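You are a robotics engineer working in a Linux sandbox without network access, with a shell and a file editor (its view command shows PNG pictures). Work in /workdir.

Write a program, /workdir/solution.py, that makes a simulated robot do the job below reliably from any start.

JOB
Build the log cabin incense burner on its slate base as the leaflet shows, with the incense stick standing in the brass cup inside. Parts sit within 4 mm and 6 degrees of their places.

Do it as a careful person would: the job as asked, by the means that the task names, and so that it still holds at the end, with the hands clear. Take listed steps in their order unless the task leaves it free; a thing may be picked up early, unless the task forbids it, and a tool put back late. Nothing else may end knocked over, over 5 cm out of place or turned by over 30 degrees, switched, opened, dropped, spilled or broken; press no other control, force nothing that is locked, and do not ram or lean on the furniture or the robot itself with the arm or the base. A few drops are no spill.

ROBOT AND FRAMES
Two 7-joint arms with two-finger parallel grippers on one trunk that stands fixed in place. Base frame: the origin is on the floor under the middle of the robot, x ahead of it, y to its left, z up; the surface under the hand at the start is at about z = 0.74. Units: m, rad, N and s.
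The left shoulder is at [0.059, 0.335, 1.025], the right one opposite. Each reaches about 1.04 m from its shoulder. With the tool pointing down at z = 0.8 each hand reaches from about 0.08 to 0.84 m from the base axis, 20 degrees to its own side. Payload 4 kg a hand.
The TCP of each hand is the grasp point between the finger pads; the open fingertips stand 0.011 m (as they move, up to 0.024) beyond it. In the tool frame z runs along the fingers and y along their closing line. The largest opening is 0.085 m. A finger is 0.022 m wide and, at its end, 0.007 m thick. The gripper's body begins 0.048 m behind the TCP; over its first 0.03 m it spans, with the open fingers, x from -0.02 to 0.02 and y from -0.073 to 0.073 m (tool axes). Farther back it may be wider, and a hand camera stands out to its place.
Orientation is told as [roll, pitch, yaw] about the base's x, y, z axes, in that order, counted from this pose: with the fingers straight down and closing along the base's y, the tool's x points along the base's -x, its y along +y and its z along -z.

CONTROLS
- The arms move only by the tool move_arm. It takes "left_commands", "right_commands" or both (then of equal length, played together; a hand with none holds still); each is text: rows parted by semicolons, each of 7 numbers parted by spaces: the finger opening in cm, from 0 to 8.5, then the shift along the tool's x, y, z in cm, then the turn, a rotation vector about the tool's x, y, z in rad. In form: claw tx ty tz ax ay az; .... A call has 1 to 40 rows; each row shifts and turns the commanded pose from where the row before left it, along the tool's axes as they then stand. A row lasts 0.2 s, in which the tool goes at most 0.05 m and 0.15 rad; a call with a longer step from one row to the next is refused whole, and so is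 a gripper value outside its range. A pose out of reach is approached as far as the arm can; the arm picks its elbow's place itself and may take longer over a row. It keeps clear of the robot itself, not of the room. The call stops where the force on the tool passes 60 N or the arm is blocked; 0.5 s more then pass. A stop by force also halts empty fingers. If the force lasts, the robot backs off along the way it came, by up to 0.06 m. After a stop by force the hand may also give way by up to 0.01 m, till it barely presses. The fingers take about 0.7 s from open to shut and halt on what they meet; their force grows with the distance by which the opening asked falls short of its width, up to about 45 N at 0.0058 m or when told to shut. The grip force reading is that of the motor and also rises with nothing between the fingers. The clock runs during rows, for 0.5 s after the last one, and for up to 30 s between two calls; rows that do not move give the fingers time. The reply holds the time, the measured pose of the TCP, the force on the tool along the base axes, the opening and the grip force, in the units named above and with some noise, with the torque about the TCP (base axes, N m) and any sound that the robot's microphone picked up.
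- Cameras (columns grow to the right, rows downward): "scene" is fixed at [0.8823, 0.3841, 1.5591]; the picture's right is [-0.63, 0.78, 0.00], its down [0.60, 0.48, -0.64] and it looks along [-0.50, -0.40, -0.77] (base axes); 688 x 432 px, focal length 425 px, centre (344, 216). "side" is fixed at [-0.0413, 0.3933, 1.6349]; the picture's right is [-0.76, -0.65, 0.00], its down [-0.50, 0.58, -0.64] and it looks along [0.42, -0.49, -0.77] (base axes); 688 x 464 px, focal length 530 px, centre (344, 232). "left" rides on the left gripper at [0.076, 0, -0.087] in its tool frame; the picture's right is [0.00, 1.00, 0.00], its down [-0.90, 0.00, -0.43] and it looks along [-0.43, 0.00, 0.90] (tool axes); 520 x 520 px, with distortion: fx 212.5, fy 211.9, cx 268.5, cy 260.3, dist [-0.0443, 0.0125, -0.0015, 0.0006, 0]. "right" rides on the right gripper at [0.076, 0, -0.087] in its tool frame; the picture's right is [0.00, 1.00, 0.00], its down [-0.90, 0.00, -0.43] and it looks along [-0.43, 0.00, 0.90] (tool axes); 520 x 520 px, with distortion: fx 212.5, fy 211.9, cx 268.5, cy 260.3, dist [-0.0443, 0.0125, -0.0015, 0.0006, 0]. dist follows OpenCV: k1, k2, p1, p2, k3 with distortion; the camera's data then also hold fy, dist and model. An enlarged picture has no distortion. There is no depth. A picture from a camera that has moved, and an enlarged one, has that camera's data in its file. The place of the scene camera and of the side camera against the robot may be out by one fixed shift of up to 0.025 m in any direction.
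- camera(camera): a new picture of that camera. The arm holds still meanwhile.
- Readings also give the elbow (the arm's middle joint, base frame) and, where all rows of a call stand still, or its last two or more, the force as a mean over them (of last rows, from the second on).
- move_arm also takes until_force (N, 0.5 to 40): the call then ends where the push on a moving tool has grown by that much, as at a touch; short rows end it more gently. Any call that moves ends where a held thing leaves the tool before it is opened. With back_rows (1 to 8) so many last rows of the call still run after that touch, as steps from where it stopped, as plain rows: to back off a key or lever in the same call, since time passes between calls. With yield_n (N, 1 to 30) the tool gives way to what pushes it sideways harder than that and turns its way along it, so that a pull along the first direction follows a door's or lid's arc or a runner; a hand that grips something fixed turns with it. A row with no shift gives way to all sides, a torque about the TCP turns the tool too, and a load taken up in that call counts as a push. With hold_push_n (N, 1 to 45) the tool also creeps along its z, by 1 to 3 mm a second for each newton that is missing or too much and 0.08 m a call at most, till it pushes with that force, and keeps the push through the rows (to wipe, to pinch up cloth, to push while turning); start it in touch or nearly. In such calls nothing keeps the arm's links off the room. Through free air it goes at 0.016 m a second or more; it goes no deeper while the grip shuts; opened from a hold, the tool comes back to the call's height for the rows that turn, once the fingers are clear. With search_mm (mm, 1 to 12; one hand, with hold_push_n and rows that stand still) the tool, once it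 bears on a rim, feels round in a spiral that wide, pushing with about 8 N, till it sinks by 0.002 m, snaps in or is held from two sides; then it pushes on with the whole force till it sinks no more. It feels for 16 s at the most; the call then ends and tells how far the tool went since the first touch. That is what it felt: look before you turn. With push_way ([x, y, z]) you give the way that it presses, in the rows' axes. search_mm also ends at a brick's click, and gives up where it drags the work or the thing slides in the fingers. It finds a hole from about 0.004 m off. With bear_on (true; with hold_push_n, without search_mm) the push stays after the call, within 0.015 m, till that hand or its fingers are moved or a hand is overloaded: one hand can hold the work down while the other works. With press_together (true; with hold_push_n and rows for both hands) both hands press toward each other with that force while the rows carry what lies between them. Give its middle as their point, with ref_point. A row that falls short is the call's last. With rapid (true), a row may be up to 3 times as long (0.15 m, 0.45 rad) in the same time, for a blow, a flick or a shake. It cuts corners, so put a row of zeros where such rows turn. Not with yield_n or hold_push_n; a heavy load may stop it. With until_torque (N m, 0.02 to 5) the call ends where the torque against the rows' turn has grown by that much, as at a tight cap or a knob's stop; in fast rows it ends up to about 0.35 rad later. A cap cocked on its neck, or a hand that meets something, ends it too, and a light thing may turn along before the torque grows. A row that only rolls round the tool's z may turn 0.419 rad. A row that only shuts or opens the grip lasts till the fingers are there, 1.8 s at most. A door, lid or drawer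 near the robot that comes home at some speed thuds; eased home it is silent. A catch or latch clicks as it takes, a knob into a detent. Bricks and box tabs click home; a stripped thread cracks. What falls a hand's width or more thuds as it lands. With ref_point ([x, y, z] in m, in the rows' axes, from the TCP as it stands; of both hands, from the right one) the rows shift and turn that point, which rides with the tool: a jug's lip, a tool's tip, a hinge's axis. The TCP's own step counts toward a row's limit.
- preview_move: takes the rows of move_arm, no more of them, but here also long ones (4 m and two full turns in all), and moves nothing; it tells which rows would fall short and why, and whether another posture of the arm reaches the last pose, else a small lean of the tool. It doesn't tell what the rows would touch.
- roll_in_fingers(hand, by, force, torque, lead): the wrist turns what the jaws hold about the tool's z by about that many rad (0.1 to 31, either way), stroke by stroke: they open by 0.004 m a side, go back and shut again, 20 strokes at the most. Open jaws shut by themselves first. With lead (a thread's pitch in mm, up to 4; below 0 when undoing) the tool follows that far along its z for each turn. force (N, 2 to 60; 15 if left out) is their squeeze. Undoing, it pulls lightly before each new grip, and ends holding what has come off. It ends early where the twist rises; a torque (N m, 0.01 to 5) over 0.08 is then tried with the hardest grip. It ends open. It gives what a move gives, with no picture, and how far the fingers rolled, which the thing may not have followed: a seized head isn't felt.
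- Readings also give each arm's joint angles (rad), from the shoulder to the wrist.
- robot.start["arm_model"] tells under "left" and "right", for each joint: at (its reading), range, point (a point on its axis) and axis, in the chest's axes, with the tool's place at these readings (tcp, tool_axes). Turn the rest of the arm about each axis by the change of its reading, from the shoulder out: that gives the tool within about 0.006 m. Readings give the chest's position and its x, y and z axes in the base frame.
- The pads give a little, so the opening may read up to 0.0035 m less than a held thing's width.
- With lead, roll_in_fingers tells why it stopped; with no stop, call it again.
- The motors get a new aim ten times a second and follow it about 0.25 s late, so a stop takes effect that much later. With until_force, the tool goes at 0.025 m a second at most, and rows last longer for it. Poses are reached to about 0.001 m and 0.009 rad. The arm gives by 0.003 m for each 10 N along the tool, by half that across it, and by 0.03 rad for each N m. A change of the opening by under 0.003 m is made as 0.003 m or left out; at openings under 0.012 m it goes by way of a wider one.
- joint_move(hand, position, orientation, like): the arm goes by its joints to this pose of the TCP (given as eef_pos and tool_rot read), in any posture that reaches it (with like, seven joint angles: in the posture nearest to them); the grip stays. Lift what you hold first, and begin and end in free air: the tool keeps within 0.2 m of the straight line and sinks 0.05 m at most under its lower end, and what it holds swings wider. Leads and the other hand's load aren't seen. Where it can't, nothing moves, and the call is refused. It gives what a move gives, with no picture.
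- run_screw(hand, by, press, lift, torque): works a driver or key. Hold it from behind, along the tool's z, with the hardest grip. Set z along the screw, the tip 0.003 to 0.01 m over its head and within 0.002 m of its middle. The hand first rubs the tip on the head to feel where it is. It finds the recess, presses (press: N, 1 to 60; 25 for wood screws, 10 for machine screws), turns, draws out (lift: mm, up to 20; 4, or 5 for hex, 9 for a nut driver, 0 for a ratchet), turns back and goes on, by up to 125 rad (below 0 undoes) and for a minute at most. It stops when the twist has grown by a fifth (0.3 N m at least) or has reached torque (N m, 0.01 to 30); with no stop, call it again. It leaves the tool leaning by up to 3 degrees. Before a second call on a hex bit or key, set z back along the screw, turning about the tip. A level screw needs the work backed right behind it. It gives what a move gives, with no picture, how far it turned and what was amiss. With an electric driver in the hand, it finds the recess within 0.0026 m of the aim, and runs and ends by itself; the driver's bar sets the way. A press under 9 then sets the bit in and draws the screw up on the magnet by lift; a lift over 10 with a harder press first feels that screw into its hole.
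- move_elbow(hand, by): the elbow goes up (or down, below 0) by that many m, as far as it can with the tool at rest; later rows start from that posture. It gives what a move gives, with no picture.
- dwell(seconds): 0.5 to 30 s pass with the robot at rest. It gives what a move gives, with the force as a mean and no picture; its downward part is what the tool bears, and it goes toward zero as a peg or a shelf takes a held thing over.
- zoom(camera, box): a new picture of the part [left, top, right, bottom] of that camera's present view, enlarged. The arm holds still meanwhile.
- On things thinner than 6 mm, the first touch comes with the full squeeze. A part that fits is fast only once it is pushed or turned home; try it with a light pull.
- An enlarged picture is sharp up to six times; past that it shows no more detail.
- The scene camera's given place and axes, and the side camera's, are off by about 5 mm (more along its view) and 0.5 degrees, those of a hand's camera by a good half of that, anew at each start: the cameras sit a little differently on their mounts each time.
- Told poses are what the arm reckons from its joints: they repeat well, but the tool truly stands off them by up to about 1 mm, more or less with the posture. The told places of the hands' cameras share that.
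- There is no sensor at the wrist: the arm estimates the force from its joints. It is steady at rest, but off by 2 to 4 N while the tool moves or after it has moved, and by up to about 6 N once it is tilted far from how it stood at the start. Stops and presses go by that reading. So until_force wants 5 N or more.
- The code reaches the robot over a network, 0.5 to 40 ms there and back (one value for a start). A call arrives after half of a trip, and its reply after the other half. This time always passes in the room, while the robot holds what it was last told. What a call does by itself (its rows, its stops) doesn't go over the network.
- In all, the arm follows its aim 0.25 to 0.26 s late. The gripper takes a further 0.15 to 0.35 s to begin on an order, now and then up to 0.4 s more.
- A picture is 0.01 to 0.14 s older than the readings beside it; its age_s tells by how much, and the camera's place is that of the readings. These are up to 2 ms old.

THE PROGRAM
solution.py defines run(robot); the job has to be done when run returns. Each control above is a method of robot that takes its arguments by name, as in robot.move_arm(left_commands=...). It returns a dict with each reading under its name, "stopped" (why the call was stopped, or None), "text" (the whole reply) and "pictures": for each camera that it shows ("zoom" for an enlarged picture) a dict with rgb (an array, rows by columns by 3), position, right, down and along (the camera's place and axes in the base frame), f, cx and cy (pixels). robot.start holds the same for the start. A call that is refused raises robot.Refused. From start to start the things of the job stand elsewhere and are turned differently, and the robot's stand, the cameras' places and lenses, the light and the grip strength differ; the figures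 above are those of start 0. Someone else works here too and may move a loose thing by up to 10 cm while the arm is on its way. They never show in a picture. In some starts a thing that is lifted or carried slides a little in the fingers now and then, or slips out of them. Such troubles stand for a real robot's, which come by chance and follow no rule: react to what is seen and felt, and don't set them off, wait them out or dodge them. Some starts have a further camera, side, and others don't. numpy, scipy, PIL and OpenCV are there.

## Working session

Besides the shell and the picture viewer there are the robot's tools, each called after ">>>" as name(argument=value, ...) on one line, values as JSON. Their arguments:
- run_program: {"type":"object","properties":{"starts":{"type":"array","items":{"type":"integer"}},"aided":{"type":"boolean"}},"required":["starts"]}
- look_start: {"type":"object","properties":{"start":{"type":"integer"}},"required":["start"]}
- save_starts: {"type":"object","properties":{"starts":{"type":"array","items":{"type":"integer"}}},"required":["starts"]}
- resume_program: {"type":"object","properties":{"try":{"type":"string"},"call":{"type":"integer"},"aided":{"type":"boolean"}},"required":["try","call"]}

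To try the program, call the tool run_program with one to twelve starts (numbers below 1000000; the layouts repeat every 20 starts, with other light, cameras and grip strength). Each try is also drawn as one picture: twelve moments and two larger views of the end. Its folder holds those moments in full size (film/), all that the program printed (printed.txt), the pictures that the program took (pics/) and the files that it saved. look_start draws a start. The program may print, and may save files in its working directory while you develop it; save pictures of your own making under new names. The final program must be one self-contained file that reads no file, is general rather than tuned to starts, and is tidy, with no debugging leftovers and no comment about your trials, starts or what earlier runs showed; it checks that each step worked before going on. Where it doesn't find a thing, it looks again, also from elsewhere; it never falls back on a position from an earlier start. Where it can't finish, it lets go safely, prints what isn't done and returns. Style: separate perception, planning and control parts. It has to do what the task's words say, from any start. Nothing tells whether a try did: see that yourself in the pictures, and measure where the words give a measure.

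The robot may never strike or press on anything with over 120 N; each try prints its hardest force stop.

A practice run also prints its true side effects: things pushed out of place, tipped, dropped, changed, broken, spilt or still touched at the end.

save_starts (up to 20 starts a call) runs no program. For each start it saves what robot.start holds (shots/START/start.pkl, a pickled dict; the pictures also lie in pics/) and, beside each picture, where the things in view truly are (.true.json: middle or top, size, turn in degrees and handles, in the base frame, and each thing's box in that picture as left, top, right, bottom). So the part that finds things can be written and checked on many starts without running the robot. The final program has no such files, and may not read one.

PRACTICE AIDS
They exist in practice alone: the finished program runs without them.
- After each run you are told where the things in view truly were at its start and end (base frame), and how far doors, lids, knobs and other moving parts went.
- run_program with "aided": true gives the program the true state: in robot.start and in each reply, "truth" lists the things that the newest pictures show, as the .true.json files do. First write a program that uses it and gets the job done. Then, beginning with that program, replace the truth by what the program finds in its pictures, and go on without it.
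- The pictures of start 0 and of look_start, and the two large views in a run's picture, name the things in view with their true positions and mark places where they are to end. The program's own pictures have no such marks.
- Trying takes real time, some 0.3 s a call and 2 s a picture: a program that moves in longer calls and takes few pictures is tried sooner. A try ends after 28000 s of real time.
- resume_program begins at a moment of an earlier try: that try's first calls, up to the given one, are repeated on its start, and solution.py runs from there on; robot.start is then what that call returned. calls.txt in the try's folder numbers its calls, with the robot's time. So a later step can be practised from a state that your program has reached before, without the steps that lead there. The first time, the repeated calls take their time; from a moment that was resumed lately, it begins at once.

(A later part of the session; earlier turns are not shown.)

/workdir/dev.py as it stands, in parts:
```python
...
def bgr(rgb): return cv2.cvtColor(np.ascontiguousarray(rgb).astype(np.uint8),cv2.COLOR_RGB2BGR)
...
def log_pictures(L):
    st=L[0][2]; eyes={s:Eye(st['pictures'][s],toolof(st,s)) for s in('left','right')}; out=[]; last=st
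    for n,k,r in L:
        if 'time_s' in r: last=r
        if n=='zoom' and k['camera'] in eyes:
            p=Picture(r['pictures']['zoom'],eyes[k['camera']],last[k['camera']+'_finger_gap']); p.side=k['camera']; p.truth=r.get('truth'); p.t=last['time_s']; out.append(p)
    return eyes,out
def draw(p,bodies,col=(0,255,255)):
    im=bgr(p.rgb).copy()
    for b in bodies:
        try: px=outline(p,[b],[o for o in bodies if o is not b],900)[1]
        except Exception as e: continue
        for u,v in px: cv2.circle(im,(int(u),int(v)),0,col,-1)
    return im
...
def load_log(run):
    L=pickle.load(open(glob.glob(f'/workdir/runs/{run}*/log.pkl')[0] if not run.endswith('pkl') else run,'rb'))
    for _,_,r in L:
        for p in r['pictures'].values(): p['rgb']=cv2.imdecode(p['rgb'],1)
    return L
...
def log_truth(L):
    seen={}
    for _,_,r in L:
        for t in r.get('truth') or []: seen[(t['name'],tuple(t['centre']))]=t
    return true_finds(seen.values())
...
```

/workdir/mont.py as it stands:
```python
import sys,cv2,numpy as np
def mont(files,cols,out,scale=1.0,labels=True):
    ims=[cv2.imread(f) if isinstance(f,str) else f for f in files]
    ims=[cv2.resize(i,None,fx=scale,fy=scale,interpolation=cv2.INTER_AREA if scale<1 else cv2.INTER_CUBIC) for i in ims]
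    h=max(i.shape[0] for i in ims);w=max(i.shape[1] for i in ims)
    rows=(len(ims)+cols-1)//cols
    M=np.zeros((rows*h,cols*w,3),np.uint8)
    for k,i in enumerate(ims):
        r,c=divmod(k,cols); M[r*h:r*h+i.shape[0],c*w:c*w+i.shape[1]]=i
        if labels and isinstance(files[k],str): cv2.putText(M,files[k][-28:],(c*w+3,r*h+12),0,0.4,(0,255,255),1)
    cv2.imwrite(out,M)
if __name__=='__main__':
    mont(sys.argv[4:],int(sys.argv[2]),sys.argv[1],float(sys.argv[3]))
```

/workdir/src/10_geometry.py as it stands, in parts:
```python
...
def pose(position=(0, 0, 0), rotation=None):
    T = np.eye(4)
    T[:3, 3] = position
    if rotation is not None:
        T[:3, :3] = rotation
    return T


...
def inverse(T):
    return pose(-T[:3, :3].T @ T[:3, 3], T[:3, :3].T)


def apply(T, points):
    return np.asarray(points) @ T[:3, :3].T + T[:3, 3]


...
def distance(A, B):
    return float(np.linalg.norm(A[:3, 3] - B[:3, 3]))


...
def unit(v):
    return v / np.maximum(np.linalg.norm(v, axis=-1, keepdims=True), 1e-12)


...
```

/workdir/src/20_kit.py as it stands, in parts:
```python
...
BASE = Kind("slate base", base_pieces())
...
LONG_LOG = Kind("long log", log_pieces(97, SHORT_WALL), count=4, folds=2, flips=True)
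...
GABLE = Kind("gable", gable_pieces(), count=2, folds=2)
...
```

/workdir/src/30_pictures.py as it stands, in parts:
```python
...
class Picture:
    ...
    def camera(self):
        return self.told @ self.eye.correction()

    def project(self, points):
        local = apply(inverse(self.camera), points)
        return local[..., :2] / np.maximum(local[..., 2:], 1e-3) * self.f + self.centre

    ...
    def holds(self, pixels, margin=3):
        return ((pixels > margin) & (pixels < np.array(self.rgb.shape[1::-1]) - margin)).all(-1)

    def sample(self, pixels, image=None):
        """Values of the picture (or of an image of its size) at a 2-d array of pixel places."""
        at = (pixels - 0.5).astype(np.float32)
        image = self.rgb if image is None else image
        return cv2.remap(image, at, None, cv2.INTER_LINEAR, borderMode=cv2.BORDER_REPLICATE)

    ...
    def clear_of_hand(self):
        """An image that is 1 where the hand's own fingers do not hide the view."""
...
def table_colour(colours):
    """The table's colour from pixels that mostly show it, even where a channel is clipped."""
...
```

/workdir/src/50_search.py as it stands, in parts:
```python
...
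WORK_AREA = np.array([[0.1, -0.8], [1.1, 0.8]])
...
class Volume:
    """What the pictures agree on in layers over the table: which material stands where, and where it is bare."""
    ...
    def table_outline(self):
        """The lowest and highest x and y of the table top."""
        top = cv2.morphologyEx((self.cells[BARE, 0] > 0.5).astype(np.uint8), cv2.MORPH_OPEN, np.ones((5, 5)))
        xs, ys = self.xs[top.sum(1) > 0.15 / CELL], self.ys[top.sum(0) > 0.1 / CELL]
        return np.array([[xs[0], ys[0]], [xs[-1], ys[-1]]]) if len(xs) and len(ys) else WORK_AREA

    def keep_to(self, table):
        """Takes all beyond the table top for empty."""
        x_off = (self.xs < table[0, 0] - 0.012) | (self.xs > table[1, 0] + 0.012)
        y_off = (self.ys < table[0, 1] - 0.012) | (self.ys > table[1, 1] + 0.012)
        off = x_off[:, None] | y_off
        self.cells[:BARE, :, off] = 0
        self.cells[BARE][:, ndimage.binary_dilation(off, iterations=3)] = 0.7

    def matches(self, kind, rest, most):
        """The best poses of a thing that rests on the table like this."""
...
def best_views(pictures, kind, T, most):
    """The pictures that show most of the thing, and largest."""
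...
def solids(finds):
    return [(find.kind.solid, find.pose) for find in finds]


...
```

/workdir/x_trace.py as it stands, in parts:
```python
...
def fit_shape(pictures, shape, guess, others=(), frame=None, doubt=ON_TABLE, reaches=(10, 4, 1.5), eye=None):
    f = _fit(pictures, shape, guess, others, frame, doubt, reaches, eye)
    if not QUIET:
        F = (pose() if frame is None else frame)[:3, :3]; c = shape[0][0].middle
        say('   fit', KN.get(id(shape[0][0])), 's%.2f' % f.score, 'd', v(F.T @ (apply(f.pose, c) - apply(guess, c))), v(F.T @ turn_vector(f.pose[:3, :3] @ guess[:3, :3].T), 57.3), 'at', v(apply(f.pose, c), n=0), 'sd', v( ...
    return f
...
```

```bash
cd /workdir && sed -n 1,60p runs/010_start5/trace.txt | cut -c1-460 | grep -v "move .* True None" | head -48
```

```text
   7.0 #3 search slate base 0.96 [550 -91];
  19.8 #9    fit slate base s0.97 d [1.6 0.9 0.5] [-0.0 -0.0 0.0] at [538 -89 756] sd [0.04 0.06 0.23] eye [0.8 -0.4 1.7 -1.2 2.5 1.2]
  33.4 #18 search slate base 0.94 [549 -95];
  46.4 #24    fit slate base s0.98 d [2.8 4.1 -0.5] [0.0 -0.0 0.1] at [538 -90 756] sd [0.04 0.06 0.23] eye [-1.4 1.6 4.8 0.1 3.3 -2.5]
  54.0 #30 search roof 0.95 [544 -362]; short log 0.93 [334 -139]; short log 0.94 [330 -249]; gable 0.94 [603 179]; gable 0.92 [533 266]; short log 0.82 [380 -453]; short log 0.82 [272 -462]; long log 0.77 [290 251]; incense stick 0.82 [299 86]; doorway 0.78 [234 253]; long log 0.79 [462 216]; long log 0.74 [342 228]; chimney 0.71 [381 -56]; long log 0.68 [408 231]; leaflet 0.54 [786 63];
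  54.0 #30 PLAN incense stick right at [299 86 740] lean 0 open 28 cost 1.1
  66.0 #33    fit incense stick s0.97 d [-0.7 1.3 0.2] [0.0 -0.0 3.5] at [298 87 755] sd [0.07 0.12 0.28]
  68.1 #35    fit incense stick s0.98 d [0.5 0.4 0.3] [0.0 -0.0 -2.5] at [298 87 756] sd [0.08 0.15 0.25]
  70.8 #37   fingers 12.2 -> gap 13.6 sq 5 F [0.4 -0.6 1.9]
  71.9 #38   fingers 28.0 -> gap 27.9 sq 0 F [0.4 -0.6 1.6]
  71.9 #38 TROUBLE the fingers did not take the incense stick
  71.9 #38 PLAN incense stick right at [298 87 741] lean 0 open 28 cost 0.5
  74.3 #40    fit incense stick s0.96 d [-0.7 0.1 0.1] [0.0 -0.0 1.0] at [298 87 756] sd [0.10 0.08 0.28]
  75.7 #42    fit incense stick s0.95 d [0.1 0.4 0.1] [-0.0 -0.0 3.0] at [298 88 756] sd [0.13 0.11 0.25]
  78.4 #44   fingers 12.2 -> gap 13.6 sq 4 F [0.5 0.8 1.6]
  79.5 #45   fingers 28.0 -> gap 28.5 sq 0 F [0.6 0.7 1.5]
  79.5 #45 TROUBLE the fingers did not take the incense stick
  79.5 #45 PLAN incense stick right at [298 88 741] lean 0 open 28 cost 0.6
  81.5 #47    fit incense stick s0.96 d [0.5 -0.5 0.0] [-0.0 -0.0 0.2] at [298 87 756] sd [0.10 0.09 0.28]
  82.9 #49    fit incense stick s0.97 d [-0.2 0.3 0.2] [0.0 -0.0 0.9] at [298 87 756] sd [0.13 0.11 0.25]
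  86.1 #51   fingers 12.2 -> gap 13.6 sq 37 F [0.6 1.5 1.5]
  89.0 #53    fit incense stick s0.79 d [-0.3 -0.7 0.9] [-0.1 0.6 0.2] at [551 -90 868] sd [0.81 0.14 0.78]
  89.0 #53    fit incense stick s0.80 d [0.1 -0.7 0.3] [0.0 0.1 0.0] at [551 -90 868] sd [0.42 0.11 0.42]
  89.0 #54    fit slate base s0.96 d [0.1 0.8 0.7] [-0.0 -0.0 -0.1] at [538 -89 756] sd [0.07 0.09 0.13]
  90.7 #56    fit incense stick s0.74 d [-0.3 -0.0 0.3] [-0.2 0.4 0.1] at [552 -90 790] sd [0.82 0.14 0.78]
  90.7 #56    fit incense stick s0.74 d [-0.1 0.0 0.1] [-0.1 0.1 0.0] at [552 -90 790] sd [0.42 0.11 0.42]
  90.7 #57    fit slate base s0.97 d [0.2 0.3 -0.0] [-0.0 0.0 0.0] at [538 -89 756] sd [0.07 0.12 0.11]
  93.4 #59   fingers 22.0 -> gap 22.3 sq 0 F [0.5 -0.2 1.6]
  94.9 #61    fit slate base s0.98 d [0.1 -0.3 0.1] [-0.0 0.0 -0.0] at [538 -89 756] sd [0.07 0.11 0.14]
  94.9 #61    fit incense stick s0.80 d [1.5 0.6 1.0] [0.8 -1.2 -0.5] at [554 -89 776] sd [1.41 0.75 1.94]
  94.9 #61 PLAN short log left at [334 -139 754] lean 0 open 40 cost 1.2
 104.2 #64    fit short log s0.98 d [-0.1 0.3 0.5] [0.0 0.0 0.2] at [334 -139 754] sd [0.12 0.05 0.20]
 105.7 #66    fit short log s0.99 d [0.3 0.1 0.1] [-0.0 -0.0 -0.1] at [335 -139 754] sd [0.13 0.05 0.17]
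 108.9 #68   fingers 20.0 -> gap 26.0 sq 32 F [1.6 0.7 1.4]
 111.6 #70    fit short log s0.96 d [-1.3 -1.0 -0.6] [0.9 -0.5 -0.2] at [554 -21 866] sd [0.12 0.21 0.28]
 111.6 #70    fit short log s0.96 d [-1.3 -1.0 -0.5] [0.1 -0.5 -0.2] at [554 -21 866] sd [0.12 0.08 0.26]
 111.6 #71    fit slate base s0.95 d [0.0 -0.6 -0.9] [0.1 0.0 0.0] at [538 -90 755] sd [0.07 0.09 0.16]
 114.1 #73    fit short log s0.97 d [-0.0 -0.0 -0.1] [-0.3 -0.1 -0.0] at [554 -20 791] sd [0.12 0.19 0.28]
 114.1 #73    fit short log s0.97 d [-0.1 -0.0 0.0] [-0.0 -0.1 -0.0] at [553 -20 790] sd [0.11 0.08 0.26]
 114.1 #74    fit slate base s0.97 d [0.1 -0.3 0.1] [0.0 -0.0 -0.0] at [539 -90 756] sd [0.07 0.08 0.12]
 117.1 #76   fingers 34.0 -> gap 34.1 sq 0 F [0.3 1.4 0.1]
 118.6 #78    fit slate base s0.95 d [-0.3 0.2 -0.1] [0.0 0.0 0.0] at [538 -90 755] sd [0.07 0.10 0.15]
 118.6 #78    fit short log s0.99 d [0.4 -0.2 1.8] [-2.4 -1.2 0.2] at [555 -21 772] sd [0.18 0.07 0.55]
 118.6 #78 PLAN short log left at [330 -249 754] lean 0 open 40 cost 1.6
 121.6 #80    fit short log s0.98 d [-0.5 0.4 0.1] [0.0 0.0 0.0] at [329 -249 754] sd [0.12 0.05 0.20]
 123.0 #82    fit short log s0.99 d [0.2 -0.2 0.1] [0.0 0.0 -0.1] at [329 -249 754] sd [0.13 0.05 0.18]
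 126.6 #84   fingers 20.0 -> gap 26.0 sq 36 F [-0.4 -0.3 0.0]
```

```bash
cd /workdir && cat > t13.py <<'E'
from dev import *
L=load_log('010_start0')
for n,k,r in L[-3:]:
    print(n,str(k)[:420]); print('   ',[l for l in r['text'].split('\n') if l.startswith(('left_','time','stop','sound')) and 'angles' not in l and 'elbow' not in l]); print([t for t in r['truth'] or [] if 'stick' in t['name']])
for run in ('010_start4','010_start5','010_start6'):
    L=pickle.load(open(f'runs/{run}/log.pkl','rb')); out=[]
    for n,k,r in L:
        if n=='move_arm':
            s='left' if 'left_commands' in k else 'right'; o=float(k[s+'_commands'].split()[0])
            if r[s+'_grasp_force']>2: out.append('%s%.1f:%.0f'%(s[0],o,r[s+'_grasp_force']))
    print(run,' '.join(out))
    print(set(l for n,k,r in L for l in r['text'].split('\n') if not l.startswith(('left','right','chest','time'))))
E
python3 t13.py; ls runs/010_start0 runs/010_start0/film
```

```text
move_arm {'left_commands': '2.8000 0.0797 -0.0118 0.4281 0.0001 -0.0000 0.0002;2.8000 0.0000 0.0002 2.0322 0.0000 0.0000 0.0000', 'until_force': 8.0}
    ['time_s: 66.3', 'left_eef_pos: [0.3203, -0.0009, 0.7763]', 'left_tool_rot: [0.0, -0.001, 2.164]', 'left_ft_force: [-1.2, 1.2, 2.5]', 'left_wrist_torque: [-0.11, -0.21, -0.05]', 'left_finger_gap: 0.0285', 'left_grasp_force: 0.0']
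[{'name': 'incense stick', 'centre': [0.321, -0.001, 0.755], 'size': [0.014, 0.014, 0.03], 'yaw': 43.0, 'tilt': 0, 'foot_top_z': [0.74, 0.77]}]
move_arm {'left_commands': '1.2200 0.0000 0.0000 0.0000 0.0000 0.0000 0.0000'}
    ['time_s: 67.8', 'left_eef_pos: [0.3207, -0.0005, 0.7763]', 'left_tool_rot: [0.002, -0.001, 2.164]', 'left_ft_force: [-1.0, 1.5, 2.0]', 'left_mean force: [-1.1, 1.35, 2.26]', 'left_wrist_torque: [-0.31, -0.14, -0.16]', 'left_finger_gap: 0.0135', 'left_grasp_force: 44.7']
[{'name': 'incense stick', 'centre': [0.321, -0.001, 0.755], 'size': [0.014, 0.014, 0.03], 'yaw': 44.0, 'tilt': 0, 'foot_top_z': [0.74, 0.77]}]
move_arm {'left_commands': '1.2200 -0.0030 0.0060 -3.0000 0.0000 0.0000 0.0000;1.2200 -0.0041 0.0083 -4.1339 0.0000 0.0000 0.0000;1.2200 -0.0041 0.0083 -4.1339 0.0000 0.0000 0.0000;1.2200 2.8347 -2.5947 -0.0078 0.0004 0.0001 -0.0627;1.2200 2.9916 -2.4121 -0.0064 0.0004 0.0001 -0.0627;1.2200 3.1368 -2.2200 -0.0051 0.0004 0.0002 -0.0627;1.2200 3.2696 -2.0192 -0.0038 0.0004 0.0002 -0.0627;1.2200 3.3897 -1.8105 -0.0026 0.0004 0.0
    ['time_s: 69.0', 'left_eef_pos: [0.3241, -0.0016, 0.8869]', 'left_tool_rot: [0.0, 0.002, 2.171]', 'left_ft_force: [0.4, 0.8, 0.8]', 'left_wrist_torque: [-0.09, 0.03, -0.16]', 'left_finger_gap: 0.012', 'left_grasp_force: 0.0', 'stopped in row 4 (left hand): the held thing left the tool; the commanded pose is now the measured one']
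[{'name': 'incense stick', 'centre': [0.32, -0.001, 0.755], 'size': [0.014, 0.014, 0.03], 'yaw': 71.0, 'tilt': 3, 'foot_top_z': [0.74, 0.771]}]
010_start4 l1.2:18 l1.2:18 l1.2:18 l1.2:18 l2.0:16 l2.0:16 l2.0:17 l2.0:16 l2.0:17 l2.0:16 l2.0:16 l2.0:16 l2.0:16 l2.0:17 l2.0:16 l2.0:17 l2.0:16 l2.0:16 l2.0:17 l2.0:16 r2.0:16 r2.0:17 r2.0:16 r2.0:17 r2.0:16 r2.0:16 r2.0:16 r2.0:16 l2.0:17 l2.0:16 l2.0:16 l2.0:16
{'1.78 times; it has an f, cx and cy of its own', '1.41 times; it has an f, cx and cy of its own', '1.34 times; it has an f, cx and cy of its own', '4.93 times; it has an f, cx and cy of its own', '2.56 times; it has an f, cx and cy of its own', '1.79 times; it has an f, cx and cy of its own', '1.26 times; it has an f, cx and cy of its own', '1.52 times; it has an f, cx and cy of its own', '1.42 times; it has an f, cx and cy of its own', '1.66 times; it has an f, cx and cy of its own', '1.56 times; it has an f, cx and cy of its own', '1.50 times; it has an f, cx and cy of its own', '1.48 times; it has an f, cx and cy of its own', '1.89 times; it has an f, cx and cy of its own', '4.96 times; it has an f, cx and cy of its own', '1.87 times; it has an f, cx and cy of its own', '1.81 times; it has an f, cx and cy of its own', '1.58 times; it has an f, cx and cy of its own', '1.75 times; it has an f, cx and cy of its own', '1.93 times; it has an f, cx and cy of its own', '1.32 times; it has an f, cx and cy of its own', '4.95 times; it has an f, cx and cy of its own', '1.61 times; it has an f, cx and cy of its own', '1.72 times; it has an f, cx and cy of its own', '1.94 times; it has an f, cx and cy of its own', '2.21 times; it has an f, cx and cy of its own', '1.44 times; it has an f, cx and cy of its own', '0.96 times; it has an f, cx and cy of its own', '1.73 times; it has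 an f, cx and cy of its own', '1.55 times; it has an f, cx and cy of its own', '1.35 times; it has an f, cx and cy of its own', '2.19 times; it has an f, cx and cy of its own', '1.59 times; it has an f, cx and cy of its own', '2.22 times; it has an f, cx and cy of its own', '2.70 times; it has an f, cx and cy of its own', '1.80 times; it has an f, cx and cy of its own', '2.73 times; it has an f, cx and cy of its own', '1.45 times; it has an f, cx and cy of its own', '1.86 times; it has an f, cx and cy of its own'}
010_start5 r1.2:5 r1.2:4 r1.2:37 r1.2:37 r1.2:37 r1.2:37 l2.0:32 l2.0:32 l2.0:33 l2.0:32 l2.0:36 l2.0:36 l2.0:36 l2.0:36 l2.0:36 l2.0:36 l2.0:36 l2.0:36 l2.0:36 l2.0:36 l2.0:36 l2.0:35 r2.0:36 r2.0:36 r2.0:36 r2.0:36 r2.0:35 r2.0:36 r2.0:36 r2.0:36 r2.0:36 r2.0:36 r2.0:36 r2.0:36 r2.0:35 r2.0:36 r2.0:36 r2.0:35 r3.2:32 r3.2:32 r3.2:32 r3.2:32 l2.0:32 l2.0:32 l2.0:31 l2.0:32 l2.0:28 l2.0:28 l2.0:28 l2.0:28 r2.6:36 r2.6:37 r2.6:36 r2.6:36 r2.6:36 r2.6:36 r2.6:36 r2.6:36
{'1.78 times; it has an f, cx and cy of its own', '1.51 times; it has an f, cx and cy of its own', '1.97 times; it has an f, cx and cy of its own', '1.41 times; it has an f, cx and cy of its own', '1.34 times; it has an f, cx and cy of its own', '4.93 times; it has an f, cx and cy of its own', '1.88 times; it has an f, cx and cy of its own', '2.09 times; it has an f, cx and cy of its own', '2.50 times; it has an f, cx and cy of its own', '2.92 times; it has an f, cx and cy of its own', '2.14 times; it has an f, cx and cy of its own', '1.79 times; it has an f, cx and cy of its own', '1.60 times; it has an f, cx and cy of its own', '1.53 times; it has an f, cx and cy of its own', '2.55 times; it has an f, cx and cy of its own', '2.18 times; it has an f, cx and cy of its own', '4.15 times; it has an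 f, cx and cy of its own', '2.00 times; it has an f, cx and cy of its own', '1.29 times; it has an f, cx and cy of its own', '1.56 times; it has an f, cx and cy of its own', '1.50 times; it has an f, cx and cy of its own', '1.37 times; it has an f, cx and cy of its own', '1.48 times; it has an f, cx and cy of its own', '2.46 times; it has an f, cx and cy of its own', '2.30 times; it has an f, cx and cy of its own', '4.96 times; it has an f, cx and cy of its own', '1.71 times; it has an f, cx and cy of its own', '1.91 times; it has an f, cx and cy of its own', '1.87 times; it has an f, cx and cy of its own', '1.49 times; it has an f, cx and cy of its own', '2.61 times; it has an f, cx and cy of its own', '1.58 times; it has an f, cx and cy of its own', '2.48 times; it has an f, cx and cy of its own', '2.57 times; it has an f, cx and cy of its own', '1.20 times; it has an f, cx and cy of its own', '1.61 times; it has an f, cx and cy of its own', '4.95 times; it has an f, cx and cy of its own', '1.96 times; it has an f, cx and cy of its own', '4.39 times; it has an f, cx and cy of its own', '1.28 times; it has an f, cx and cy of its own', '2.20 times; it has an f, cx and cy of its own', '2.67 times; it has an f, cx and cy of its own', '2.15 times; it has an f, cx and cy of its own', '2.73 times; it has an f, cx and cy of its own', '1.33 times; it has an f, cx and cy of its own', '4.20 times; it has an f, cx and cy of its own', '1.82 times; it has an f, cx and cy of its own', '4.22 times; it has an f, cx and cy of its own', '1.00 times; it has an f, cx and cy of its own', '1.43 times; it has an f, cx and cy of its own', '1.90 times; it has an f, cx and cy of its own', '1.72 times; it has an f, cx and cy of its own', '3.64 times; it has an f, cx and cy of its own', '2.45 times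; it has an f, cx and cy of its own', '1.73 times; it has an f, cx and cy of its own', '0.96 times; it has an f, cx and cy of its own', '1.74 times; it has an f, cx and cy of its own', '1.35 times; it has an f, cx and cy of its own', '2.22 times; it has an f, cx and cy of its own', '1.59 times; it has an f, cx and cy of its own', '2.19 times; it has an f, cx and cy of its own', '4.25 times; it has an f, cx and cy of its own', '2.70 times; it has an f, cx and cy of its own', '1.80 times; it has an f, cx and cy of its own', '1.47 times; it has an f, cx and cy of its own', '1.63 times; it has an f, cx and cy of its own', '2.66 times; it has an f, cx and cy of its own', '1.86 times; it has an f, cx and cy of its own'}
010_start6 l1.2:20 l1.2:34 l1.2:34 l1.2:34 l2.0:20 l2.0:20 l2.0:20 l2.0:20 l2.0:20 l2.0:20 l2.0:20 l2.0:20 l2.0:20 l2.0:20 l2.0:20 l2.0:20 l2.0:20 l2.0:20 l2.0:20 l2.0:20 l2.0:20 l2.0:21 l2.0:20 l2.0:20 r2.0:20 r2.0:20 r2.0:20 r2.0:20 r2.0:20 r2.0:20 r2.0:20 r2.0:20 r2.0:20 r2.0:20 r2.0:20 r2.0:20 r3.2:20 r3.2:20 r3.2:20 r3.2:20 l2.0:20 l2.0:20 l2.0:20 l2.0:20 l2.0:20 l2.0:20 l2.0:20 l2.0:20 r2.6:20 r2.6:20 r2.6:20 r2.6:20 r2.6:19 r2.6:19 r2.6:19 r2.6:19
{'1.51 times; it has an f, cx and cy of its own', '2.07 times; it has an f, cx and cy of its own', '1.57 times; it has an f, cx and cy of its own', '1.97 times; it has an f, cx and cy of its own', '1.77 times; it has an f, cx and cy of its own', '1.41 times; it has an f, cx and cy of its own', '1.34 times; it has an f, cx and cy of its own', '4.93 times; it has an f, cx and cy of its own', '4.21 times; it has an f, cx and cy of its own', '2.40 times; it has an f, cx and cy of its own', '1.85 times; it has an f, cx and cy of its own', '2.38 times; it has an f, cx and cy of its own', '1.10 times; it has an f, cx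 and cy of its own', '1.79 times; it has an f, cx and cy of its own', '1.60 times; it has an f, cx and cy of its own', '1.40 times; it has an f, cx and cy of its own', '1.52 times; it has an f, cx and cy of its own', '4.29 times; it has an f, cx and cy of its own', '1.53 times; it has an f, cx and cy of its own', '2.18 times; it has an f, cx and cy of its own', '1.29 times; it has an f, cx and cy of its own', '1.50 times; it has an f, cx and cy of its own', '1.69 times; it has an f, cx and cy of its own', '2.28 times; it has an f, cx and cy of its own', '1.48 times; it has an f, cx and cy of its own', '2.46 times; it has an f, cx and cy of its own', '2.30 times; it has an f, cx and cy of its own', '4.96 times; it has an f, cx and cy of its own', '1.92 times; it has an f, cx and cy of its own', '2.95 times; it has an f, cx and cy of its own', '2.93 times; it has an f, cx and cy of its own', '1.71 times; it has an f, cx and cy of its own', '1.87 times; it has an f, cx and cy of its own', '1.49 times; it has an f, cx and cy of its own', '2.23 times; it has an f, cx and cy of its own', '1.58 times; it has an f, cx and cy of its own', '1.75 times; it has an f, cx and cy of its own', '2.43 times; it has an f, cx and cy of its own', '1.61 times; it has an f, cx and cy of its own', '4.95 times; it has an f, cx and cy of its own', '1.36 times; it has an f, cx and cy of its own', '4.39 times; it has an f, cx and cy of its own', '2.20 times; it has an f, cx and cy of its own', '1.30 times; it has an f, cx and cy of its own', '1.33 times; it has an f, cx and cy of its own', '4.25 times; it has an f, cx and cy of its own', '1.54 times; it has an f, cx and cy of its own', '1.43 times; it has an f, cx and cy of its own', '2.90 times; it has an f, cx and cy of its own', '1.72 times; it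 has an f, cx and cy of its own', '1.99 times; it has an f, cx and cy of its own', '1.94 times; it has an f, cx and cy of its own', '2.21 times; it has an f, cx and cy of its own', '1.73 times; it has an f, cx and cy of its own', '0.96 times; it has an f, cx and cy of its own', '2.71 times; it has an f, cx and cy of its own', '1.74 times; it has an f, cx and cy of its own', '1.35 times; it has an f, cx and cy of its own', '2.19 times; it has an f, cx and cy of its own', '4.06 times; it has an f, cx and cy of its own', '1.98 times; it has an f, cx and cy of its own', '2.58 times; it has an f, cx and cy of its own', '1.78 times; it has an f, cx and cy of its own', '2.44 times; it has an f, cx and cy of its own', '1.55 times; it has an f, cx and cy of its own', '2.22 times; it has an f, cx and cy of its own', '2.73 times; it has an f, cx and cy of its own', '1.63 times; it has an f, cx and cy of its own', '1.86 times; it has an f, cx and cy of its own'}
runs/010_start0:
calls.txt
film
film.png
log.pkl
pics
printed.txt
solution.py
trace.txt

runs/010_start0/film:
00_0s.png
01_7s.png
02_16s.png
03_23s.png
04_30s.png
05_37s.png
06_43s.png
07_49s.png
08_54s.png
09_63s.png
10_69s.png
11_69s.png
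```

```bash
cd /workdir && cat t7.py | head -30; cat > t14.py <<'E'
from dev import *
run=sys.argv[1]
L=load_log(run)[:32]; eyes,P=log_pictures(L); truth=log_truth(L)
tb=[t for t in truth if t.kind is BASE][0].pose
S=[]
for s,e in eyes.items():
    mine=[p for p in P if p.side==s]; p=mine[0]
    g=np.dstack(np.meshgrid(np.arange(.42,.7,.005),np.arange(-.3,.3,.005),[0.74])).reshape(-1,3); px=p.project(g)[None]; ok=p.holds(px)&(p.sample(px,p.clear_of_hand())>.5)
    e.white=table_colour(p.sample(px)[ok]); f=fit_shape(mine[:4],BASE.shape,tb,eye=e,reaches=(12,6,3,1.5,1.2)); S+=[mine[0]]+mine[4:7]
V=Volume(S,WORK_AREA); tab=V.table_outline(); V.keep_to(tab); print(tab)
for T in V.matches(LONG_LOG,LONG_LOG.upright,17): print(np.round(T[:2,3]*1000),round(np.degrees(np.arctan2(T[1,0],T[0,0]))),end='; ')
t=[t for t in truth if t.kind is LONG_LOG and abs(t.pose[0,3]-.289)<.005][0]
vs=best_views(S,LONG_LOG,t.pose,3); print([round(fit_shape([v],LONG_LOG.shape,t.pose).score,2) for v in vs])
ims=[draw(v,solids([t])) for v in vs]
cv2.imwrite('m1.png',np.hstack([cv2.resize(i,(420,420)) for i in ims]))
E
python3 t14.py 010_start4
```

```text
from dev import *
for run in sys.argv[1:]:
    P,truth,base=survey_log(run); W=[p for p in P if p.f<210]; t1=time.time()
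    V=Volume(W,WORK_AREA); table=V.table_outline(); V.keep_to(table)
    F=search(W,V,{k:k.count for k in (LEAFLET,*PARTS)},[base])
    err=lambda f:min([pose_err(f.kind,f.pose,t.pose) for t in truth if t.kind is f.kind]+[(999,0)])
    print(run,'t %.1f'%(time.time()-t1),np.round(table.ravel(),2),len(F),*['%s %.2f %.0f/%.0f;'%(f.kind.name.split()[0],f.score,*err(f)) for f in F if f.score<0.8 or err(f)[0]>3])
    missed=[t for t in truth if t.kind is not BASE and not any(f.kind is t.kind and pose_err(f.kind,f.pose,t.pose)[0]<6 for f in F)]
    for t in missed:
        M=V.matches(t.kind,t.kind.upright,22); e=[pose_err(t.kind,m,t.pose) for m in M]
        k=int(np.argmin([a+b for a,b in e])) if e else None
        print('   missed',t.kind.name,np.round(t.pose[:2,3],2),'rank',k,e and np.round(e[k]),'fit from truth %.2f'%fit_shape(best_views(W,t.kind,t.pose,3) or W[:1],t.kind.shape,t.pose,reaches=(10,5,2.5)).score)
mont([draw(p,[(f.kind.solid,f.pose) for f in F+[base]]) for p in W][-4:],2,'m1.png')
[[ 0.272 -0.596]
 [ 0.98   0.692]]
[ 404. -224.] 175; [712. 200.] 88; [ 452. -452.] 92; [ 396. -156.] 0; [432. 336.] 102; [ 384. -312.] 14; [352. 380.] 88; [ 364. -220.] 175; [ 432. -156.] 0; [352. 360.] 88; [436. 304.] 102; [712. 172.] 92; [ 452. -420.] 97; [ 384. -220.] 166; [604. 284.] 78; [ 404. -308.] 0; [588. 460.] 28; [0.68, 0.71]
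```

View /workdir/m1.png

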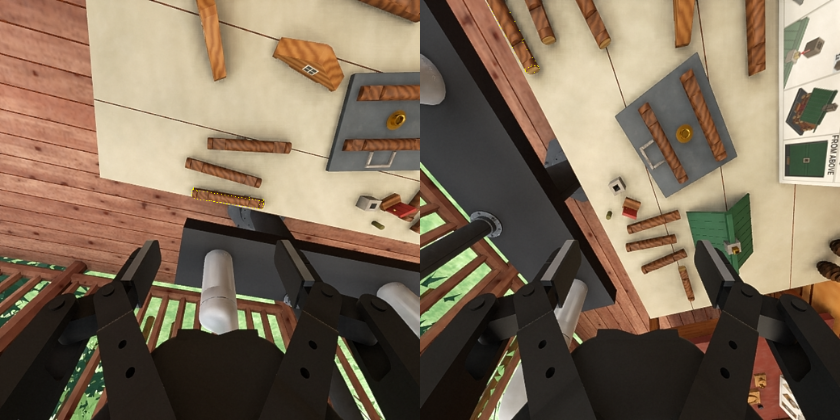

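```bash
cd /workdir && cat > t15.py <<'E'
from dev import *
ims=[]
for run in ('010_start4','010_start6'):
    L=load_log(run)[:32]; eyes,P=log_pictures(L); truth=log_truth(L); st=L[0][2]['pictures']
    for t in [t for t in truth if t.kind is GABLE]:
        c=apply(t.pose,(0,0,.03)); sc=[unit(apply(inverse(t.pose),p.camera[:3,3]))[1]*(p.holds(p.project(c),30) and p.sample(p.project(c)[None,None],p.clear_of_hand())[0,0]>.5) for p in P]
        for k in (np.argmax(sc),np.argmin(sc)):
            p=P[k]; u=p.project(c); h=int(0.07*p.f/distance(p.camera,t.pose)); im=cv2.getRectSubPix(bgr(p.rgb),(2*h,2*h),tuple(map(float,u))); im=cv2.resize(im,(200,200),interpolation=cv2.INTER_CUBIC); cv2.putText(im,'%.2f'%sc[k],(2,14),0,.5,(255,0,0),2); ims.append(im)
cv2.imwrite('m1.png',np.vstack([np.hstack(ims[:4]),np.hstack(ims[4:])]))
E
python3 t15.py
```

```text
(no output)
```

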